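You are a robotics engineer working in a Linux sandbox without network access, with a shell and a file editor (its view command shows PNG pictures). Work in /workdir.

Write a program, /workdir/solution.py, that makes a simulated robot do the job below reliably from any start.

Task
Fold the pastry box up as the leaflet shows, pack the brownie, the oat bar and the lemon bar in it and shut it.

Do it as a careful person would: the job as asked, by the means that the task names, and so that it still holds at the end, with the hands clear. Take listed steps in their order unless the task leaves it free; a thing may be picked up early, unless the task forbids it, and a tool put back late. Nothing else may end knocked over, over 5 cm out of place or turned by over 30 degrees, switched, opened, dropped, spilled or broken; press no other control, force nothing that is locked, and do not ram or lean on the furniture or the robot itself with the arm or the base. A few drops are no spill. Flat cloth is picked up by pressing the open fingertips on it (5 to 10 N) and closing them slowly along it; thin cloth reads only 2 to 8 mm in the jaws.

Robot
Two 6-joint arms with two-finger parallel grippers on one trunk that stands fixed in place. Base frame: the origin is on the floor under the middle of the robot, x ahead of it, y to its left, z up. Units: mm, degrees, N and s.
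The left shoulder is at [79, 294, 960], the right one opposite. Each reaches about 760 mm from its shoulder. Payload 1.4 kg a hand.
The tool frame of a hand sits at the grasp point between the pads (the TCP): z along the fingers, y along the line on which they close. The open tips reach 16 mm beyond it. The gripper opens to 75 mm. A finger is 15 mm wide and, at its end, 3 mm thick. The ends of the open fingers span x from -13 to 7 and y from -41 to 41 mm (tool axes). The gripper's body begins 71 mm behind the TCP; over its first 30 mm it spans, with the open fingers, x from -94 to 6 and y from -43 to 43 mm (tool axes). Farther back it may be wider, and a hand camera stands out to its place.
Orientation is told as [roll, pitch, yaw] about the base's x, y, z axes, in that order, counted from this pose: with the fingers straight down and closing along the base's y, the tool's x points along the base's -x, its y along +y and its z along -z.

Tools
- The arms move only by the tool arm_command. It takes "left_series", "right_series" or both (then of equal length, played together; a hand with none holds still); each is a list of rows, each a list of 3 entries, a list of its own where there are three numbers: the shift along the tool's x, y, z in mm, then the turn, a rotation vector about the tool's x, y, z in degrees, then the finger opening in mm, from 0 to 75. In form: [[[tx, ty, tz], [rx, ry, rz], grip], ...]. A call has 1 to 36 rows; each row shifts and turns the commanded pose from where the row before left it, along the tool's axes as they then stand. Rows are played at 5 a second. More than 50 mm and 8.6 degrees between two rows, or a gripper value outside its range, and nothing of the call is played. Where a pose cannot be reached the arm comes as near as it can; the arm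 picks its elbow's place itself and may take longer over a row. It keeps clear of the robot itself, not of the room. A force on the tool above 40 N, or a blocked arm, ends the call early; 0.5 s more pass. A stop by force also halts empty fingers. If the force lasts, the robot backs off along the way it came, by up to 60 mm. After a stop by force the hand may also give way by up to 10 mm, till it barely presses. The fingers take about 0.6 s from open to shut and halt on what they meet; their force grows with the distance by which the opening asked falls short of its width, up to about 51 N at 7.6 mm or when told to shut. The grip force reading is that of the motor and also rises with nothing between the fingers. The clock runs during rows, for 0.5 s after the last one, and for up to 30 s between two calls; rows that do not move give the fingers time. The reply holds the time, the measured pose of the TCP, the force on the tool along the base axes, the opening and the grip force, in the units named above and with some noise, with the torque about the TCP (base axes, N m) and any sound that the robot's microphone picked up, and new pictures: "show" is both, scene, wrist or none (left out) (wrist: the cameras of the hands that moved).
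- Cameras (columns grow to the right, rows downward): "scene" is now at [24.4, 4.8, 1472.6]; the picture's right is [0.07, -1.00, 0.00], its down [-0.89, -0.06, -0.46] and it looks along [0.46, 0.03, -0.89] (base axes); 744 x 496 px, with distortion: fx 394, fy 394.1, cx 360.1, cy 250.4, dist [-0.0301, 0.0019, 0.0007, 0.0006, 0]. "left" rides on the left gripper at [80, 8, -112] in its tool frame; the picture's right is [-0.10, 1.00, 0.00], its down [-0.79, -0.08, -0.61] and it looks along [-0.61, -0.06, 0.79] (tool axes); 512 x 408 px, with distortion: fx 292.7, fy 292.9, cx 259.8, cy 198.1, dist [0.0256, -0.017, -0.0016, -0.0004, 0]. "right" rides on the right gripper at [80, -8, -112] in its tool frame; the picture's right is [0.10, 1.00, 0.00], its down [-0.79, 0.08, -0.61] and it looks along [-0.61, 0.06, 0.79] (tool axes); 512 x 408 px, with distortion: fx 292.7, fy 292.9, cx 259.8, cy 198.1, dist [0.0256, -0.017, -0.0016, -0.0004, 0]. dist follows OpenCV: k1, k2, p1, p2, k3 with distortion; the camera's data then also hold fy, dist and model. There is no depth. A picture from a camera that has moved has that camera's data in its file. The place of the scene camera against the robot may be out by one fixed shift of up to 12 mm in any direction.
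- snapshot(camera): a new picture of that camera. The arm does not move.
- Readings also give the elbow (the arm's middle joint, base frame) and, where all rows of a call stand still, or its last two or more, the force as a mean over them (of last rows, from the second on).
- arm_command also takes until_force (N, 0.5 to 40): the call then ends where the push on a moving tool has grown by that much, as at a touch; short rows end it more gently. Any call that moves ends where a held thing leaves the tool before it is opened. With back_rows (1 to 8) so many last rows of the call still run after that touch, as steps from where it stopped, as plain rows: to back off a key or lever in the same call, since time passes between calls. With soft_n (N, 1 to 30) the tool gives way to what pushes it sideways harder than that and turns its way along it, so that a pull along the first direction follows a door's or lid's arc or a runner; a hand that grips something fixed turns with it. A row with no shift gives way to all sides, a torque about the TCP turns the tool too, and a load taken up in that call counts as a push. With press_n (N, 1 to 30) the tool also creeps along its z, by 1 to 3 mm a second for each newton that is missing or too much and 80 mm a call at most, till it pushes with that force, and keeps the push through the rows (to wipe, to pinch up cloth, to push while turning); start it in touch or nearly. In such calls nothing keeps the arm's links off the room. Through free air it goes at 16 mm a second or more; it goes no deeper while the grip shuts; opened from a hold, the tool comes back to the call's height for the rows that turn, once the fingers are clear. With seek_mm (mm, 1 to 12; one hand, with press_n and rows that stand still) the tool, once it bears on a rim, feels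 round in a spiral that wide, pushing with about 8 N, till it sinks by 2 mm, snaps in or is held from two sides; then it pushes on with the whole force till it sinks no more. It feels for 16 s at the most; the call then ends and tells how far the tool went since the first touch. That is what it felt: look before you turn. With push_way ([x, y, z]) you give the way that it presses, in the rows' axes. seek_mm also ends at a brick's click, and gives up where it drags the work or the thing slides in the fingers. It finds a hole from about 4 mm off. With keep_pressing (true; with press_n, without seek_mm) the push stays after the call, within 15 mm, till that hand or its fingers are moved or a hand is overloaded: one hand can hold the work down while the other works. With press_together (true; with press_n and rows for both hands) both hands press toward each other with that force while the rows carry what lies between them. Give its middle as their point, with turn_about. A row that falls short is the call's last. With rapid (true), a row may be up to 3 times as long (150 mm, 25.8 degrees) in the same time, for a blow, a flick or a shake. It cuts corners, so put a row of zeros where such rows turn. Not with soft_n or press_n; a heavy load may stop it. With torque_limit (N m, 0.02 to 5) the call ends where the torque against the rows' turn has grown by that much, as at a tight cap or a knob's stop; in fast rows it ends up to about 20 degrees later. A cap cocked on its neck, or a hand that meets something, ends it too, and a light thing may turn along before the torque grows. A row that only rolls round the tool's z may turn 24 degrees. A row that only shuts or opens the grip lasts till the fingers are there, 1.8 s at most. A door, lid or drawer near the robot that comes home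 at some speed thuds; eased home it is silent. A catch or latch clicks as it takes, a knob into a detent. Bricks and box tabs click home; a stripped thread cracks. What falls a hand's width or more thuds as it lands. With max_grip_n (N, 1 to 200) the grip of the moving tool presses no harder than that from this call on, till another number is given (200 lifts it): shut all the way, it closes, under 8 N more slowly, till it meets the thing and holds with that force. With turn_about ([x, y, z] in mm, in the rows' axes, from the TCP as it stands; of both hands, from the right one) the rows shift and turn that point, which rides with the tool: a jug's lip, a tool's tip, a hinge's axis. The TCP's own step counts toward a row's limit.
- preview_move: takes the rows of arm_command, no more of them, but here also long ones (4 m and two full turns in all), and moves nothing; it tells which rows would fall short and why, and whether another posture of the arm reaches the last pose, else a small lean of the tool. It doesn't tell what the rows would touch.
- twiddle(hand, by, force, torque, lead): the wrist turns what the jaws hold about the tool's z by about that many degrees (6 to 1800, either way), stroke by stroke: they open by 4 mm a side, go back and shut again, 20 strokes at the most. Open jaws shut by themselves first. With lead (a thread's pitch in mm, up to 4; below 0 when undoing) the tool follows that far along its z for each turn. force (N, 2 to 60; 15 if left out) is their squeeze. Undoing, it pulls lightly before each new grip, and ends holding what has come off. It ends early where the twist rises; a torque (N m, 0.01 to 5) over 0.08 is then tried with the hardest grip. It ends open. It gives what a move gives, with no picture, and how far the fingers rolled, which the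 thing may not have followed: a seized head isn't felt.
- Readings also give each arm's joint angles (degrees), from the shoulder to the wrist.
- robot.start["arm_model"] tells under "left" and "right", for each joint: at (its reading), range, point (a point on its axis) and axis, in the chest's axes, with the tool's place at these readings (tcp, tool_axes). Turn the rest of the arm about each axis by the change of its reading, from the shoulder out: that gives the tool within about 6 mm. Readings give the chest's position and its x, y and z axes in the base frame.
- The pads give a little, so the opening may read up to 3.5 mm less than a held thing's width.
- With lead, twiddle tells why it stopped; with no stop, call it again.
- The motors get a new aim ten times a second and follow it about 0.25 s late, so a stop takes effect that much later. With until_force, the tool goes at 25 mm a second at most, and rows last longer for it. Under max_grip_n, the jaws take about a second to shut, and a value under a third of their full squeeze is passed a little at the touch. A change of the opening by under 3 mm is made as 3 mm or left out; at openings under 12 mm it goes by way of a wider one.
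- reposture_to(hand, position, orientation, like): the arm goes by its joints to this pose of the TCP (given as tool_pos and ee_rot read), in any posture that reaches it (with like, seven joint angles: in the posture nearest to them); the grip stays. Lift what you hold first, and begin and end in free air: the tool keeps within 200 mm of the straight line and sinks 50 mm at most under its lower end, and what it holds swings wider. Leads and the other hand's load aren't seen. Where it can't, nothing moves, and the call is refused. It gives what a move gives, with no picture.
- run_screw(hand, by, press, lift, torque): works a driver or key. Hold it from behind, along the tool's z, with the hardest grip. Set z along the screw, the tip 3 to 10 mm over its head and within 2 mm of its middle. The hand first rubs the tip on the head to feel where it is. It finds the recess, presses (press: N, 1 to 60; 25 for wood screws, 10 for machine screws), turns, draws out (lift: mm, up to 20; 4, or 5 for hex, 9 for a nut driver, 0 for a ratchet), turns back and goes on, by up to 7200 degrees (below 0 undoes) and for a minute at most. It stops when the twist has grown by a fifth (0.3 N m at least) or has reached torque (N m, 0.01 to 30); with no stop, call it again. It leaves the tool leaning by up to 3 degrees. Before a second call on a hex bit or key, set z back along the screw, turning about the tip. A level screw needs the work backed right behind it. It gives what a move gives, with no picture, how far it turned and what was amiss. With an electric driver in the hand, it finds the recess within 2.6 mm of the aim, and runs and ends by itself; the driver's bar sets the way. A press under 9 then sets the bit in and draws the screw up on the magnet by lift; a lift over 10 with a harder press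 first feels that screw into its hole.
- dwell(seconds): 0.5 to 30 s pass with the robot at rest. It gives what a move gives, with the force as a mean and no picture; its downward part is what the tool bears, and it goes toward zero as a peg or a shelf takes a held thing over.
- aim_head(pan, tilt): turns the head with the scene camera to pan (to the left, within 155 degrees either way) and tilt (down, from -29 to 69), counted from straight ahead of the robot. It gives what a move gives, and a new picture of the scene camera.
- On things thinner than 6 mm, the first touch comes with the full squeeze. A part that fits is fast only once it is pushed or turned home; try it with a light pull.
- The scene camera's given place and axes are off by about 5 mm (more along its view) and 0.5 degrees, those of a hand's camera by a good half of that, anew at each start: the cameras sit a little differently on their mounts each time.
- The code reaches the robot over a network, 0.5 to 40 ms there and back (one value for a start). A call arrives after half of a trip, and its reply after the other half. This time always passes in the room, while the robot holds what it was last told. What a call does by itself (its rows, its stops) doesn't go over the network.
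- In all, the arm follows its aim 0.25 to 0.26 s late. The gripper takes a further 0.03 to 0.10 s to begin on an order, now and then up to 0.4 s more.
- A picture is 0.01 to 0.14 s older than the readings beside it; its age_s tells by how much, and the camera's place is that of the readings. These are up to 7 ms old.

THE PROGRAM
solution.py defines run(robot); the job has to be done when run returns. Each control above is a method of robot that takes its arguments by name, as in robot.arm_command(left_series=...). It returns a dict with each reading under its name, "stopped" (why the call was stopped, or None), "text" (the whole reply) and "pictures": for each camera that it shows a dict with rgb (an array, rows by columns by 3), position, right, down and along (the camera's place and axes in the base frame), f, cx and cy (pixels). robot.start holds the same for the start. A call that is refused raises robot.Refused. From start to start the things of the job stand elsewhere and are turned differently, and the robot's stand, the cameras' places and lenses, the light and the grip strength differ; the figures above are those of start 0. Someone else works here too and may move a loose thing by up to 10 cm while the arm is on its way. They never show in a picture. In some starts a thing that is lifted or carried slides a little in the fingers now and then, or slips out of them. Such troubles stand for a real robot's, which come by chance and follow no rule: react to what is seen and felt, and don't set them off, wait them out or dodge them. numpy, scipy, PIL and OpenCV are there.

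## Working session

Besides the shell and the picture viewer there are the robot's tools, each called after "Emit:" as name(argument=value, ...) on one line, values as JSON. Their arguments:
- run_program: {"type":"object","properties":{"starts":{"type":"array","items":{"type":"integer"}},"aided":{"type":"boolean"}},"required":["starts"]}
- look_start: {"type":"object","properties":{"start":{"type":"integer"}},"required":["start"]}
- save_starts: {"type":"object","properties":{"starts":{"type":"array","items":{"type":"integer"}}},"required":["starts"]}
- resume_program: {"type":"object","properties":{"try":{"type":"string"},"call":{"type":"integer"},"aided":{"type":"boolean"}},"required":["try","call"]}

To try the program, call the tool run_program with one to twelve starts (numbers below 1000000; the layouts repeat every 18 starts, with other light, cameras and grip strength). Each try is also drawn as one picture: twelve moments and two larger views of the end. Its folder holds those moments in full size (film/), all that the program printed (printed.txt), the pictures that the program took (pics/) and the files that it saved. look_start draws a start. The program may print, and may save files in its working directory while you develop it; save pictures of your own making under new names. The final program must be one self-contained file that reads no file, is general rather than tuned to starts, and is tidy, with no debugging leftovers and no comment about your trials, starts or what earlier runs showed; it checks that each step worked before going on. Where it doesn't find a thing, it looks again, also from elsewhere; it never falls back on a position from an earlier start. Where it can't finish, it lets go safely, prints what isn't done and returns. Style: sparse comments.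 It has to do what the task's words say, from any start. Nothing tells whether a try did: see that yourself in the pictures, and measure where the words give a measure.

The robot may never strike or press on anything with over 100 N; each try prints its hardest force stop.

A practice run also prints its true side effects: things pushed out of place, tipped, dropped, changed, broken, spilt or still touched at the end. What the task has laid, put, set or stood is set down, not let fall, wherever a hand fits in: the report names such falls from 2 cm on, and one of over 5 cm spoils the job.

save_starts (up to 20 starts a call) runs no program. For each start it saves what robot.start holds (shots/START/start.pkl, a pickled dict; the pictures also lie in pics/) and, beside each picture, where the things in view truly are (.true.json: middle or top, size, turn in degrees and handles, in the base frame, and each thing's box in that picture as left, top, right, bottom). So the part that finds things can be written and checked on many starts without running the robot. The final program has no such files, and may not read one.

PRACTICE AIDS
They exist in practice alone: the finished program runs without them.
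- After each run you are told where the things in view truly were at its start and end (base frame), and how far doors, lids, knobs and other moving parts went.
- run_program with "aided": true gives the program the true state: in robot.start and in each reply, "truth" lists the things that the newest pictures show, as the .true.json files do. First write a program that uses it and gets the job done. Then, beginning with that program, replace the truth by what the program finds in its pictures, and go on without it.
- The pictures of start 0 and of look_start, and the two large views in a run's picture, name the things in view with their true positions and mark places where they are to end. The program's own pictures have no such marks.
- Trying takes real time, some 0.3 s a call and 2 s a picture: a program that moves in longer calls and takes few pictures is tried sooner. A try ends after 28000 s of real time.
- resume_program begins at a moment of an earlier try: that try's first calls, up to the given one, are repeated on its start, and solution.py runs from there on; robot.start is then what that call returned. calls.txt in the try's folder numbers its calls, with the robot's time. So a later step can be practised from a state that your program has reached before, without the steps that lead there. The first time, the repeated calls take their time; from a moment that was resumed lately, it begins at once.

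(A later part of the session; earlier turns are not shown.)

```bash
cd /workdir && for r in 073 070 067 066; do echo "--- $r"; sed -n '2,60p' runs/${r}_start15/solution.py | cut -c1-260; done; cut -c1-170 runs/073_start15/printed.txt | head -30
```

```text
--- 073
from w import *
def run(robot):
    J=loadJ('ajar',robot); R,L='right','left'
    def rep(t):
        truth(J.rig,t); print('    ',[(k[0],J.force(k)) for k in SIDE])
    Q=lambda l,lean=45,off=0,r=130: pusher(90,l,lean,r,off,-12)
    c=CR['inner wall'].put(0,1); H=c.jaws(vec(0,-92.5,57),-32,0)
    F=lambda l,a: c.jaws(apply(folded(dict(back=90,lid=l,flap=a),'flap'),(0,334+28,-1.5)),-45,0)
    J.go(R,[H,shifted(H,3*Z),shifted(H,vec(0,-15,8)),F(55,60),F(55,60)]); rep('let go')
    path=keys([(55,60),(64,70),(65,89),(70,105),(78,105)],[6,5,6,8]); last=0
    for n in (12,18,len(path)):
        go2(J,{L:[Q(l) for l,a in path[last:n]],R:[F(l,a) for l,a in path[last:n]]}); last=n; rep(path[n-1])
    T=F(78,105); J.go(R,[T@frame((0,0,-d)) for d in (4,8,15,30,50)]); rep('out')
    J.go(L,[Q(l,np.interp(l,(78,90),(45,35))) for l in np.linspace(78,90,14)]); rep('down')
    J.go(L,[Q(90,35)]*5,force=[-10*Z*k/4 for k in range(5)]); J.rig.robot.dwell(seconds=3); rep('pressed')
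    J.go(L,[Q(90,35,d) for d in range(0,80,4)]); rep('off'); J.rig.robot.dwell(seconds=30); J.rig.robot.dwell(seconds=30); rep('later')
    quiet(J.rig)
--- 070
from w import *
def run(robot):
    J=loadJ('holder',robot); R,L='right','left'
    def rep(t):
        truth(J.rig,t); print('    ',[(k[0],J.force(k)) for k in SIDE])
    Q=lambda b,l,lean,off=0,r=150: pusher(b,l,lean,r,off,-12)
    H=CR['inner wall'].put(0,1).jaws(vec(0,-92.5,57),-32,0)
    last=(34,7,66,18,150); T=Q(*last); J.busy.add(R)
    U=J.box@T@frame((0,0,-38)); V=shifted(U,(0,-60,150)); J.rig.move(L,V,grip=0); resync(J.rig,L); J.rig.move(L,shifted(U,60*Z),U,step=20); J.go(L,[T@frame((0,0,-d)) for d in (30,20,10,0,0)]); rep('under')
    for k in ((60,15,68,0,150),(90,30,55,0,140),(90,55,48,0,130),(86,74,42,0,125),(82,84,38,0,120),(84,88,35,0,120),(88,90,35,0,120)):
        J.go(L,[Q(*x) for x in keys([last,k],[10])]); rep(k); last=k
        if k[1]==55: saveJ('ajar',J)
    J.go(R,[H,shifted(H,3*Z)]); J.rise(R); J.park(R)
    J.go(L,[Q(90,90,35,0,120)]*5,force=[-10*Z*k/4 for k in range(5)]); J.rig.robot.dwell(seconds=3); rep('pressed'); saveJ('pressed',J)
    J.go(L,[Q(90,90,35,d,120) for d in range(0,80,4)]); rep('off'); J.rig.robot.dwell(seconds=10); rep('later')
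--- 067
from w import *
def run(robot):
    J=loadJ('airwings',robot); R,L='right','left'
    def rep(t):
        truth(J.rig,t); print('    ',[(k[0],J.opening(k),J.force(k),(J.rig.pose(k)-J.rig.aim[k])[:3,3]) for k in SIDE])
    W=wall_grip(); G=lambda b,l,a: folded(dict(back=b,lid=l),'lid')@flap_grip(a,-1,-30,-12)
    T=tilted(22)@G(22,9,-3)
    J.rig.play({L:J.rig.swing(L,J.box@T@frame((0,0,-70)),1020)},{L:50}); resync(J.rig,L); J.go(L,[T@frame((0,0,-d)) for d in (70,55,40,30,20,10,0,0)]); J.go(L,[T]*5,0); rep('grip')
    B0,B1=J.box,frame((400,-50,740),rot(Z,6))
    path=keys([(22,22,9,-3,0),(0,0,0,60,1)],[24])
    J.rig.play({R:[blend(B0,B1,u)@tilted(t)@W for t,b,l,a,u in path],L:[blend(B0,B1,u)@tilted(t)@G(b,l,a) for t,b,l,a,u in path]}); J.box=B1; rep('flat')
    ths=np.linspace(60,152,20); J.go(L,[G(0,0,a) for a in ths],force=[-Z*(1+max(a-90,0)/20) for a in ths]); J.rig.robot.dwell(seconds=8); rep('top')
    J.go(L,[G(0,0,a) for a in np.linspace(152,88,12)]); J.rig.set_grip(L,30); J.rise(L); rep('set'); saveJ('creased',J)
    J.rig.play({L:J.rig.swing(L,tip_at((300,420,900),attitude(0)),850)},{L:0})
    J.go(R,[tilted(a)@W for a in np.linspace(0,45,14)]); rep('tilt')
    Q=lambda t,b,l,lean,off=0,r=150: tilted(t)@pusher(b,l,lean+t,r,off,-12)
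    T=Q(45,0,0,68,22)
    J.rig.play({L:J.rig.swing(L,J.box@T@frame((0,0,-70)),900)}); resync(J.rig,L); J.go(L,[T@frame((0,0,-d)) for d in (70,55,40,30,20,10,0,0)]); rep('under')
    path=keys([(45,0,0,68,22),(45,0,0,68,5),(0,45,20,65,0),(0,62,32,58,0)],[4,16,8])
    go2(J,{R:[tilted(k[0])@W for k in path],L:[Q(*k) for k in path]}); rep('94')
    J.go(R,[W]*2,16); J.go(R,[wall_grip(along=-45*u,z=25+12*u,g=-45*u) for u in np.linspace(0,1,10)]); J.go(R,[wall_grip(along=-45,z=37,g=-45)]*4,0); rep('regrip'); saveJ('up',J)
    last=(0,62,32,58,0)
    for k in ((0,75,45,50,0),(0,84,58,40,0),(0,86,68,30,0)):
        J.go(L,[Q(*x) for x in keys([last,k],[10])]); rep(k); last=k
    saveJ('ajar',J)
    print([ (round(margin(R,J.box@wall_grip(along=-45,z=37,g=g),9)),apply(wall_grip(along=-45,z=37,g=g),(0,0,-100))) for g in (-45,45)])
--- 066
from w import *
def run(robot):
    J=loadJ('raised',robot); R,L='right','left'
    def rep(t):
        truth(J.rig,t); print('    ',[(k[0],J.opening(k),J.force(k),(J.rig.pose(k)-J.rig.aim[k])[:3,3]) for k in SIDE])
    W=wall_grip(); B=frame((420,-55,740),rot(Z,20)); J.rig.play({R:[blend(J.box,B,k/8)@W for k in range(9)]}); J.box=B; t=22
    J.go(R,[tilted(a)@W for a in np.linspace(0,t,10)]); rep('tilt')
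    for sx,g in ((-1,12),(1,0)):
        A=dict(back=now(J.rig,'back wall'),lid=now(J.rig,'lid')); P=lambda a: tilted(t)@wing_grip(A,sx,a,depth=20,skew=g); T=P(0)
        J.rig.play({L:J.rig.swing(L,J.box@T@frame((0,0,-60)),1020)},{L:50}); resync(J.rig,L); J.go(L,[T@frame((0,0,-d)) for d in (60,60,50,40,30,20,10,0,0)]); J.go(L,[T]*5,0,max_grip_n=200); rep('grip')
        for a0,a1 in ((0,60),(60,110),(110,150)):
            J.go(L,[P(a) for a in np.arange(a0,a1+1,5)]); rep(a1)
        J.rig.robot.dwell(seconds=8); J.go(L,[P(a) for a in np.arange(150,83,-6)]); T=P(84); J.go(L,[T]*3); J.rig.set_grip(L,30); J.go(L,[T@frame((0,0,-d)) for d in (15,30,45,60,80)]); rep('set')
    saveJ('airwings',J)
[553] let go: (360 -56 741 y6 t0) Ls=89 Rs=89 RFe=90 FW=90 WT=85 IW=94 BW=90 lid=54 Lw=87 Rw=87 flap=89
     [('l', array([-0.8,  1.3,  0.8])), ('r', array([-0. , -0.4, -0.8]))]
[555] [65. 89.]: (360 -57 741 y6 t0) Ls=89 Rs=89 RFe=90 RBe=90 FW=90 WT=85 IW=94 BW=90 lid=64 Lw=88 Rw=88 flap=90
     [('l', array([-1.2,  0.6, -0.2])), ('r', array([-0.4, -0.7,  1.1]))]
[557] [ 70. 105.]: (360 -54 741 y6 t0) Ls=89 Rs=89 RFe=90 RBe=90 FW=90 WT=85 IW=94 BW=90 lid=69 Lw=88 Rw=88 flap=101
     [('l', array([-1.3,  3.2,  1.8])), ('r', array([-0.1, -1. ,  0.8]))]
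[559] [ 78. 105.]: (360 -52 741 y6 t0) Ls=89 Rs=89 RFe=90 RBe=90 FW=90 WT=85 IW=94 BW=90 lid=78 Lw=88 Rw=88 flap=104
     [('l', array([0.8, 1.1, 1.7])), ('r', array([ 2.1, -0.6, -0.5]))]
[561] out: (360 -53 742 y6 t0) Ls=89 Rs=89 RFe=90 FW=90 WT=85 IW=94 BW=90 lid=78 Lw=88 Rw=88 flap=97
     [('l', array([-0.8,  0.9,  1.7])), ('r', array([-2. ,  1.6,  1. ]))]
[563] down: (360 -54 741 y6 t0) Ls=89 Rs=89 RFe=90 FW=90 WT=85 IW=94 BW=90 lid=89 Lw=88 Rw=88 flap=91
     [('l', array([-1. ,  2.2,  1. ])), ('r', array([ 1.1, -0.7, -0.6]))]
[566] pressed: (359 -52 741 y6 t0) Ls=90 Rs=90 RFe=90 FW=90 WT=85 IW=94 BW=90 lid=92 Lw=88 Rw=88 flap=90
     [('l', array([ 1.1, -0.6,  9.2])), ('r', array([0.6, 0.4, 0. ]))]
[568] off: (359 -52 742 y6 t0) Ls=90 Rs=90 RFe=90 FW=90 WT=85 IW=94 BW=90 lid=92 Lw=88 Rw=88 flap=90
     [('l', array([ 0.5, -0.4, -0.7])), ('r', array([ 0.5,  0. , -1. ]))]
[571] later: (359 -52 742 y6 t0) Ls=90 Rs=90 RFe=90 FW=90 WT=85 IW=94 BW=90 lid=92 Lw=88 Rw=88 flap=90
     [('l', array([ 0.5, -0.4, -0.7])), ('r', array([ 0.5,  0. , -1. ]))]
```

```bash
cd /workdir && ls && wc -l src/*.py
```

```text
__pycache__
build.py
ck
core.py
dev.py
ed.py
fake.py
layouts.pkl
mklay.py
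mont.py
off.py
old
pics
runs
shots
solution.py
src
start0
t1.py
t2.py
t3.py
t4.py
t5.py
v
  176 src/a_math.py
  116 src/b_arm.py
  162 src/c_box.py
   83 src/d_view.py
  239 src/e_find.py
  334 src/f_rig.py
  221 src/g_survey.py
  201 src/h_plan.py
  249 src/i_tray.py
 1781 total
```

```bash
cd /workdir && cat src/a_math.py src/b_arm.py src/c_box.py src/d_view.py
```

```text
"""Folds the pastry box as its leaflet shows, packs the three cakes and shuts the lid."""
import itertools
import math
import re

import cv2
import numpy as np
from scipy.optimize import least_squares
from scipy.spatial.transform import Rotation

X, Y, Z = np.eye(3)
TABLE = 740.0
CARD = 3.0
SIDE = {'left': 1, 'right': -1}
OTHER = {'left': 'right', 'right': 'left'}


class Failed(Exception):
    pass


# ---------------------------------------------------------------- poses
# Poses are 4 x 4 matrices. Most functions also take arrays of arguments and give arrays of poses.

def vec(*v):
    return np.stack(np.broadcast_arrays(*v), -1).astype(float)


def norm(v):
    return np.linalg.norm(v, axis=-1)


def unit(v):
    return v / norm(v)[..., None]


def sind(a):
    return np.sin(np.radians(a))


def cosd(a):
    return np.cos(np.radians(a))


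def atand(y, x):
    return np.degrees(np.arctan2(y, x))


def wrap(a, period=360):
    return (a + period / 2) % period - period / 2


def frame(p=(0, 0, 0), R=np.eye(3)):
    T = np.zeros(np.broadcast_shapes(np.shape(p)[:-1], R.shape[:-2]) + (4, 4))
    T[..., :3, :3], T[..., :3, 3], T[..., 3, 3] = R, p, 1
    return T


def move(x, y, z):
    return frame(vec(x, y, z))


def turn(axis, deg):
    k = np.cross(np.eye(3), axis)
    deg = np.asarray(deg, float)[..., None, None]
    return frame(R=np.eye(3) + sind(deg) * k + (1 - cosd(deg)) * (k @ k))


def up(height):
    return move(0, 0, height)


def on_table(x, y, yaw, height=0):
    return move(x, y, TABLE + height) @ turn(Z, yaw)


def origin(T):
    return T[..., :3, 3]


def yaw_of(T):
    return atand(T[..., 1, 0], T[..., 0, 0])


def inv(T):
    R = np.swapaxes(T[..., :3, :3], -1, -2)
    return frame(-(R @ T[..., :3, 3:])[..., 0], R)


def apply(T, P):
    P = np.asarray(P, float)
    shift = origin(T)[..., None, :] if P.ndim > 1 and T.ndim > 2 else origin(T)
    return P @ np.swapaxes(T[..., :3, :3], -1, -2) + shift


def rotvec(T):
    return Rotation.from_matrix(T[..., :3, :3]).as_rotvec(degrees=True)


def nudge(x):
    return frame(x[..., :3], Rotation.from_rotvec(x[..., 3:6], degrees=True).as_matrix())


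def twist(T):
    return np.concatenate([origin(T), rotvec(T)], -1)


def blend(A, B, t):
    return A @ nudge(np.asarray(t, float)[..., None] * twist(inv(A) @ B))


def apart(A, B):
    """Distance and angle between two poses."""
    d = twist(inv(A) @ B)
    return norm(d[..., :3]), norm(d[..., 3:])


def steps_between(A, B, step, angle):
    distance, turned = apart(A, B)
    return max(1, math.ceil(max(distance / step, turned / angle) - 1e-9))


def line(A, B, step=20, angle=6):
    n = steps_between(A, B, step, angle)
    return blend(A, B, np.arange(1, n + 1) / n)


def join(*parts):
    """Strings poses and paths together; a path runs along the last axis before the matrices."""
    parts = [T[None] if T.ndim == 2 else T for T in parts]
    batch = np.broadcast_shapes(*(T.shape[:-3] for T in parts))
    return np.concatenate([np.broadcast_to(T, batch + T.shape[-3:]) for T in parts], -3)


def through(keys, rows):
    """Goes from each key (a row of numbers) to the next in so many rows; gives one array a column."""
    keys = np.array(keys, float)
    legs = zip(keys, keys[1:], np.broadcast_to(rows, len(keys) - 1))
    return np.vstack([keys[:1]] + [np.linspace(a, b, n + 1)[1:] for a, b, n in legs]).T


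def combinations(*choices):
    return np.array(list(itertools.product(*choices)), float)


def lattice(x, y, z=0):
    return combinations(x, y, [z])


def search(score, centre, spread, count=200, rounds=8, enough=np.inf):
    """Cross-entropy search for the numbers with the highest score; score takes many rows of them at once."""
    rng = np.random.default_rng(0)
    pool = centre + np.asarray(spread) * rng.normal(size=(2 * count, len(spread)))
    pool[0] = centre
    scores = score(pool)
    for _ in range(rounds):
        best = np.argsort(-scores)[:count // 8]
        pool, scores = pool[best], scores[best]
        if scores[0] >= enough:
            break
        a, b, c = (pool[rng.integers(len(pool), size=count)] for _ in range(3))
        new = a + 0.55 * (b - c) + 0.25 * pool.std(0) * rng.normal(size=a.shape)
        pool, scores = np.vstack([pool, new]), np.r_[scores, score(new)]
    return pool[scores.argmax()], scores.max()


def solve(errors, spread, soft, start=None, rounds=4):
    """Robust Gauss-Newton fit; spread is how far each unknown is expected to lie from zero."""
    spread = np.asarray(spread, float)
    x = np.zeros(len(spread)) if start is None else np.array(start, float)
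    for _ in range(rounds):
        e = errors(x)
        J = np.array([(errors(x + d) - e) / 1e-3 for d in np.eye(len(x)) * 1e-3]).T
        w = 1 / (1 + (e / soft) ** 2) ** 2 / (4 * soft) ** 2
        x = x - np.linalg.solve(J.T @ (J * w[:, None]) + np.diag(spread ** -2), J.T @ (w * e) + x / spread ** 2)
    return x
# ---------------------------------------------------------------- the arms

DOWN = np.diag([-1.0, 1, -1, 1])
JOINT_LO = vec(-148, -88, 30, -88, 2, -118)
JOINT_HI = vec(173, 118, 175, 88, 178, 118)
JOINT_GIVE = vec(0.3, 0.19, 0.24, 3.0, 3.3, 4.0)  # degrees for each N m
UPPER, FORE, FORE_BEND = 264.0, math.hypot(245, 60), atand(60, 245)
TIP = vec(1.5, 0, 16)
TOE = vec(7, 0, 16)


def attitude(yaw, pitch=0, roll=0):
    """Fingers down and the camera behind, heading yaw; pitch swings the tips ahead, roll to the left."""
    return turn(Z, yaw) @ turn(Y, -pitch) @ turn(X, roll) @ DOWN


def tip_at(p, yaw, pitch=0, roll=0, point=TIP):
    return frame(p) @ attitude(yaw, pitch, roll) @ frame(-point)


def back_off(T, distance):
    return T @ move(0, 0, -np.asarray(distance, float))


def shoulder_of(side):
    return vec(60, 300 * SIDE[side], 960)


def heading(side, p):
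    d = p - shoulder_of(side)
    return atand(d[..., 1], d[..., 0])


def skeleton(side, q):
    """The tool's pose and the places of shoulder, elbow and both wrist joints."""
    s = SIDE[side]
    q0, q1, q2, q3, q4, q5 = np.moveaxis(q, -1, 0)[..., None]
    out = X * cosd(q0) - Y * s * sind(q0)
    across = Y * cosd(q0) + X * s * sind(q0)
    shoulder = shoulder_of(side) + 20 * out
    elbow = shoulder + UPPER * (out * sind(q1) + Z * cosd(q1))
    a = q1 + q2 - FORE_BEND
    wrist = elbow + FORE * (out * sind(a) + Z * cosd(a))
    a = q1 + q2 + q3
    link, x0 = out * sind(a) + Z * cosd(a), out * cosd(a) - Z * sind(a)
    z = link * sind(q4) - s * across * cosd(q4)
    y0 = link * s * cosd(q4) + across * sind(q4)
    x, y = x0 * cosd(q5) - s * y0 * sind(q5), s * x0 * sind(q5) + y0 * cosd(q5)
    knuckle = wrist + 74 * link
    return frame(knuckle + 44 * x + 166.3 * z, np.stack([x, y, z], -1)), (shoulder, elbow, wrist, knuckle, x0, across)


def joints_for(side, T):
    """Joint angles for a tool pose; out of reach, the elbow's angle lies below its range."""
    s = SIDE[side]
    x, z = T[..., :3, 0], T[..., :3, 2]
    w = origin(T) - 44 * x - 166.3 * z - shoulder_of(side)
    az = atand(w[..., 1], w[..., 0])
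    c, n = cosd(az), sind(az)
    x_out, x_across = x[..., 0] * c + x[..., 1] * n, x[..., 1] * c - x[..., 0] * n
    z_out, z_across = z[..., 0] * c + z[..., 1] * n, z[..., 1] * c - z[..., 0] * n
    pitch = wrap(atand(-z[..., 2], z_out) - 90) + 90
    swing = np.degrees(np.arcsin(np.clip(z_across, -1, 1)))
    r, h = np.hypot(w[..., 0], w[..., 1]) - 20 - 74 * cosd(pitch), w[..., 2] + 74 * sind(pitch)
    stretch = (r * r + h * h - UPPER ** 2 - FORE ** 2) / (2 * UPPER * FORE)
    bend = np.degrees(np.arccos(np.clip(stretch, -1, 1)))
    q1 = atand(r, h) - atand(FORE * sind(bend), UPPER + FORE * cosd(bend))
    q2 = bend + FORE_BEND
    roll = atand(x_across * cosd(swing) - (x_out * cosd(pitch) - x[..., 2] * sind(pitch)) * sind(swing),
                 -x_out * sind(pitch) - x[..., 2] * cosd(pitch))
    return vec(-s * az, q1, q2 - 80 * np.maximum(stretch - 1, 0), pitch + 90 - q1 - q2, 90 + s * swing, -s * roll)


def slack(q):
    """Degrees that the tightest joint has left."""
    return np.minimum(q - JOINT_LO, JOINT_HI - q).min(-1)


def gravity_levers(side, q):
    """The weight's torque on each joint, in N m."""
    T, (shoulder, elbow, wrist, knuckle, x0, across) = skeleton(side, q)
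    masses = [(12, (shoulder + elbow) / 2), (10, (elbow + wrist) / 2), (5, knuckle), (9, apply(T, (-40, 0, -105)))]
    pivots = [(shoulder, across), (elbow, across), (wrist, across), (knuckle, -SIDE[side] * x0)]
    torque = np.zeros(q.shape)
    for i, (p, axis) in enumerate(pivots):
        moment = sum(m * (c - p) for m, c in masses[i:])
        torque[..., i + 1] = (moment[..., 0] * axis[..., 1] - moment[..., 1] * axis[..., 0]) / 1000
    return torque


# Spheres (x, y, z, radius) that cover the hand, in the tool frame; a finger's y counts from its pad.
FINGER = np.array([(1.5, 1, 12, 4), (-4, 2, 2, 7), (-1, 3, -12, 8), (-20, 3, -10, 8), (-3, 7, -30, 10), (-22, 7, -27, 10),
                   (-42, 7, -24, 10), (-7, 11, -54, 14), (-40, 11, -52, 14), (-62, 10, -42, 12), (-80, 11, -60, 14)], float)
PALM = np.array([(x, y, -86, 22) for x in (-13, -43, -73) for y in (-23, 23)]
                + [(-43, 0, z, 31) for z in (-110, -140, -170)] + [(-80, 0, -108, 18)]
                + [(10, 0, -125, 9), (35, 0, -125, 9), (60, 0, -125, 9), (88, 0, -122, 20)], float)
HAND = np.vstack([np.repeat(FINGER, 2, 0) * np.tile([(1, 1, 1, 1), (1, -1, 1, 1)], (len(FINGER), 1)), PALM])
JAW = np.r_[np.tile([0.5, -0.5], len(FINGER)), np.zeros(len(PALM))]
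TIPS, FINGERS = 4, 2 * len(FINGER)
RADII = np.r_[HAND[:, 3], 42, 36, 44, 38, 38, 40, 52, 56, 56, 42, 42]


def arm_spheres(side, q, opening):
    """Centres of the spheres that cover a hand and its arm, fingertips first."""
    T, (shoulder, elbow, wrist, knuckle, x0, across) = skeleton(side, q)
    bulge = elbow + 60 * (sind(FORE_BEND) * (wrist - elbow) + cosd(FORE_BEND) * np.cross(wrist - elbow, across)) / FORE
    links = [knuckle - 60 * x0, knuckle] + [wrist + t * (bulge - wrist) for t in (0, 0.18, 0.36, 0.54, 0.74, 0.95)]
    links += [shoulder + t * (elbow - shoulder) for t in (1, 0.72, 0.48)]
    hand = apply(T, HAND[:, :3] + (np.asarray(opening, float)[..., None] * JAW)[..., None] * Y)
    return np.concatenate([hand, np.stack(links, -2)], -2)


def arm_gap(a, b):
    """How far two arms keep from each other."""
    squares = (a * a).sum(-1)[..., None] + (b * b).sum(-1)[..., None, :] - 2 * a @ np.swapaxes(b, -1, -2)
    return (np.sqrt(np.maximum(squares, 0)) - RADII[:, None] - RADII).min((-1, -2))
# ---------------------------------------------------------------- the box
# The box frame stands on the table under the base's middle, with y toward the lid.

def mirrored(half):
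    return half + [(-x, y) for x, y in half[::-1]]


class Panel:
    """A panel in its own frame: x along its crease, y out over it, z = 0 in the middle of the card."""

    def __init__(self, parent, at, facing, outline):
        self.parent = parent
        self.seat = move(*at, 0 if parent else CARD / 2) @ turn(Z, facing)
        outline = np.array(outline, np.float32)
        if cv2.contourArea(outline, oriented=True) < 0:
            outline = outline[::-1].copy()
        self.outline = np.c_[outline, np.zeros(len(outline))]
        self.low, self.high = self.outline.min(0) - Z * CARD / 2, self.outline.max(0) + Z * CARD / 2
        self.reach = self.high[1]
        hull = cv2.convexHull(outline)[:, 0].astype(float)
        self.normals = unit(np.roll(hull, -1, 0) - hull)[:, ::-1] * (1, -1)
        self.limits = (hull * self.normals).sum(1)

    def holds(self, P):
        return (P[..., :2] @ self.normals.T <= self.limits).all(-1)


def all_panels():
    panels = {
        'base': Panel(None, (0, 0), 0, mirrored([(91.3, -96.7), (91.3, 96.7)])),
        'front': Panel('base', (0, -96.7), 180, mirrored([(92.8, 0), (92.8, 55.3)])),
        'top': Panel('front', (0, 55.3), 0, mirrored([(88.5, 0), (88.5, 6.5)])),
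        'inner': Panel('top', (0, 6.5), 0, mirrored([(88.5, 0), (85.7, 53.5), (70, 53.5), (68, 56.5), (36, 56.5), (34, 53.5)])),
        'back': Panel('base', (0, 96.7), 0, mirrored([(91.5, 0), (91.5, 55.2)])),
        'lid': Panel('back', (0, 55.2), 0, mirrored([(86.8, 0), (86.8, 182.1)])),
        'flap': Panel('lid', (0, 182.1), 0, mirrored([(82.8, 0), (71.2, 47.6)]))}
    for name, s in (('near', -1), ('far', 1)):
        panels[name + ' side'] = Panel('base', (s * 91.3, 0), -90 * s, mirrored([(93.5, 0), (93.5, 55.3)]))
        for ear, t, end in (('front', s, 59.9), ('back', -s, 58.2)):
            corners = [(3.2, 0), (53.3, 0), (53.3, 38.5), (44, end), (3.2, end)]
            panels[f'{name} {ear} ear'] = Panel(name + ' side', (t * 93.5, 0), -90 * t, [(-t * x, y) for x, y in corners])
        corners = [(3.1, 0), (8.4, 11.8), (18.3, 24), (35.5, 36.2), (57.6, 47.4), (158.1, 47.4), (176.5, 0)]
        panels[name + ' wing'] = Panel('lid', (s * 86.8, 0), -90 * s, [(-s * x, y) for x, y in corners])
    return panels


PANELS = all_panels()
NAMES = list(PANELS)


def unfold(angles):
    """Each panel's pose in the box frame."""
    poses = {None: np.eye(4)}
    for name, panel in PANELS.items():
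        poses[name] = poses[panel.parent] @ panel.seat @ turn(X, angles.get(name, 0))
    del poses[None]
    return poses


def hinge(angles, name):
    return unfold({**angles, name: 0})[name]


def with_children(names):
    family = set(names)
    for name, panel in PANELS.items():
        if panel.parent in family:
            family.add(name)
    return family


class Marks:
    """Points on panels, each with the direction across the edge or line that it lies on."""

    def __init__(self, segments, spacing=4):
        rows = []
        for name, a, b in segments:
            way = unit(np.subtract(b, a, dtype=float))
            for t in np.arange(2.5, math.dist(a, b) - 2.4, spacing):
                rows.append((NAMES.index(name), *(a + t * way), 0, 1, way[1], -way[0], 0, 0, 0, 0, 1, 0))
        rows = np.array(rows)
        self.panel, self.local = rows[:, 0].astype(int), rows[:, 1:].reshape(-1, 3, 4)

    def placed(self, angles, pick=slice(None)):
        """The points, their directions and their panels' normals, in the box frame."""
        poses = np.array(list(unfold(angles).values()))
        return np.einsum('nij,nkj->kni', poses[self.panel[pick], :3], self.local[pick])


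EDGES = Marks([(name, a[:2], b[:2]) for name, p in PANELS.items() for a, b in zip(p.outline, np.roll(p.outline, -1, 0))])
# Dark lines of the flat blank: slots, slits and creases.
LINES = Marks([('base', (s * x0, y0), (s * x1, y1)) for s in (1, -1) for x0, y0, x1, y1 in (
    (36, -90, 70, -90), (93.6, -97, 93.6, -149), (93.2, 97, 93.2, 147), (0, -96.8, 88, -96.8), (0, 96.7, 88, 96.7),
    (91.3, -85, 91.3, 85), (0, 151.9, 84, 151.9), (0, 334, 80, 334), (86.8, 165, 86.8, 325), (98, 93.4, 143, 93.4),
    (98, -93.5, 143, -93.5))])


def surface(angles, spacing=25):
    """Points all over the card, in the box frame."""
    points = [EDGES.placed(angles, slice(None, None, spacing // 4))[0]]
    for name, T in unfold(angles).items():
        panel = PANELS[name]
        grid = lattice(*(np.arange(a + 2, b, 1.6 * spacing) for a, b in zip(panel.low[:2], panel.high)))
        points.append(apply(T, np.vstack([panel.outline, grid[panel.holds(grid)]])))
    return np.vstack(points)


def card_distance(eye, rays, angles):
    """How far along each ray from eye (box frame) it first meets the card."""
    first = np.full(len(rays), np.inf)
    for name, T in unfold(angles).items():
        start, way = apply(inv(T), eye), rays @ T[:3, :3]
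        for face in (CARD / 2, -CARD / 2):
            t = (face - start[2]) / np.where(abs(way[:, 2]) < 1e-9, 1e-9, way[:, 2])
            hit = (t > 0) & PANELS[name].holds(start + t[:, None] * way)
            first = np.where(hit, np.minimum(first, t), first)
    return first


CAKES = {'brownie': vec(55, 55, 24), 'oat bar': vec(85, 45, 22), 'lemon bar': vec(70, 45, 21)}


# ---------------------------------------------------------------- the room

class Block:
    def __init__(self, T, low, high):
        self.T, self.into, self.low, self.high = T, inv(T), np.array(low, float), np.array(high, float)

    def distance(self, P):
        """Signed distance of points from the block."""
        beyond = abs(apply(self.into, P) - (self.high + self.low) / 2) - (self.high - self.low) / 2
        x, y, z = np.moveaxis(beyond, -1, 0)
        deepest = np.maximum(np.maximum(x, y), z)
        return np.where(deepest < 0, deepest, np.sqrt(np.maximum(x, 0) ** 2 + np.maximum(y, 0) ** 2 + np.maximum(z, 0) ** 2))

    def hides(self, eye, P, rim=0):
        start = apply(self.into, eye)
        way = apply(self.into, P) - start + 1e-9
        a, b = (self.low - rim - start) / way, (self.high + rim - start) / way
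        return np.minimum(a, b).max(-1).clip(0) < np.maximum(a, b).min(-1).clip(None, 1)


CHEST = Block(np.eye(4), (-100, -382, 797), (169, 382, 862))
NECK = Block(np.eye(4), (-70, -60, 860), (65, 60, 1600))
TABLE_SIZE = vec(1100, 700)
LEAFLET_SIZE, LEAFLET_LEAN = vec(420, 316), 33


def furniture(table):
    """What stands round the table, whose frame has x along its near edge to the right and y away from that edge."""
    half = TABLE_SIZE[0] / 2
    return [Block(table, (half, -2000, -700), (half + 500, 2000, 1500)),
            Block(table, (-half - 900, -2000, -700), (-half - 20, 2000, 330)),
            Block(table, (-half, 470, -100), (half, 1000, 150))]


def leaflet_block(foot):
    return Block(foot @ turn(X, 90 - LEAFLET_LEAN), (-LEAFLET_SIZE[0] / 2, 0, -150), (LEAFLET_SIZE[0] / 2, LEAFLET_SIZE[1], 0))


def cake_block(name, T):
    return Block(T, CAKES[name] * (-0.5, -0.5, 0), CAKES[name] * (0.5, 0.5, 1))
# ---------------------------------------------------------------- pictures

class View:
    """A picture with its lens. T is the camera's pose, good to slop pixels; arms may hide things."""

    def __init__(self, picture):
        self.rgb = np.asarray(picture['rgb'])
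        axes = np.array([picture['right'], picture['down'], picture['along']], float).T
        self.T = self.told = frame(picture['position'], Rotation.from_matrix(axes).as_matrix())
        self.K = np.array([[picture['f'], 0, picture['cx']],
                           [0, picture.get('fy', picture['f']), picture['cy']], [0, 0, 1]], float)
        self.D = np.array(picture.get('dist', np.zeros(5)), float)
        self.colour = cv2.GaussianBlur(self.rgb.astype(np.float32), (0, 0), 0.8) + 1
        self.red = np.ascontiguousarray(self.colour[..., 0])
        self.warm = self.red - self.colour[..., 2]
        self.tint = np.log(self.red / self.colour[..., 2])
        self.arms, self.read, self.slop = [], None, 1

    def pixels(self, P, T=None):
        Q = apply(inv(self.T if T is None else T), P)
        depth = np.maximum(Q[..., 2], 1e-3)
        x, y = np.clip(Q[..., 0] / depth, -1.6, 1.6), np.clip(Q[..., 1] / depth, -1.6, 1.6)
        r = x * x + y * y
        k1, k2, p1, p2, k3 = self.D
        f = 1 + r * (k1 + r * (k2 + r * k3))
        u = x * f + 2 * p1 * x * y + p2 * (r + 2 * x * x)
        v = y * f + p1 * (r + 2 * y * y) + 2 * p2 * x * y
        return vec(self.K[0, 0] * u + self.K[0, 2], self.K[1, 1] * v + self.K[1, 2])

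    def rays(self, uv, T=None):
        flat = cv2.undistortPoints(np.asarray(uv, float).reshape(-1, 1, 2), self.K, self.D).reshape(-1, 2)
        return unit(np.c_[flat, np.ones(len(flat))] @ (self.T if T is None else T)[:3, :3].T)

    def inside(self, uv, border=5):
        return ((uv > border) & (uv < np.array(self.rgb.shape[1::-1]) - 1 - border)).all(-1)

    def sees(self, P):
        """Which points lie in the picture and are not hidden by the robot."""
        eye = origin(self.T)
        hidden = CHEST.hides(eye, P, 10)
        for centres in self.arms:
            hidden = hidden | hidden_by(centres, eye, P)
        return self.inside(self.pixels(P)) & ~hidden


def hidden_by(centres, eye, P):
    radii = 1.05 * RADII + 4
    outside = norm(centres - eye) > radii + 15
    c, radii = centres[outside] - eye, radii[outside]
    along = unit(P - eye) @ c.T
    return ((norm(c) ** 2 - along ** 2 < radii ** 2) & (along > 0) & (along < norm(P - eye)[..., None] + radii)).any(-1)


def sample(image, uv):
    flat = np.asarray(uv, np.float32).reshape(-1, 2)
    padded = np.resize(flat, (len(flat) // 1000 + 1, 1000, 2))
    values = cv2.remap(image, padded, None, cv2.INTER_LINEAR, borderMode=cv2.BORDER_REPLICATE)
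    return values.reshape((-1,) + image.shape[2:])[:len(flat)].reshape(np.shape(uv)[:-1] + image.shape[2:])


class Plan:
    """The room at one height as the views show it from above; colours are logarithms."""
    CELL = 4.0

    def __init__(self, views, height=0):
        x, y = np.meshgrid(np.arange(-400, 1300, self.CELL), np.arange(-1000, 1300, self.CELL))
        self.points = vec(x, y, TABLE + height)
        self.seen, colour = np.zeros(x.shape, bool), np.ones(x.shape + (3,), np.float32)
        for view in views:
            new = ~self.seen & view.inside(view.pixels(self.points))
            new[new] = view.sees(self.points[new])
            colour[new] = sample(view.colour, view.pixels(self.points[new]))
            self.seen |= new
        self.shade = shade_of(colour)

    def read(self, image, P):
        return sample(image.astype(np.float32), (P[..., :2] - self.points[0, 0, :2]) / self.CELL)


def shade_of(colour):
    """Brightness, red against blue and red against green."""
    red, green, blue = np.moveaxis(np.log(colour), -1, 0)
    return vec(red, red - blue, red - green)
```

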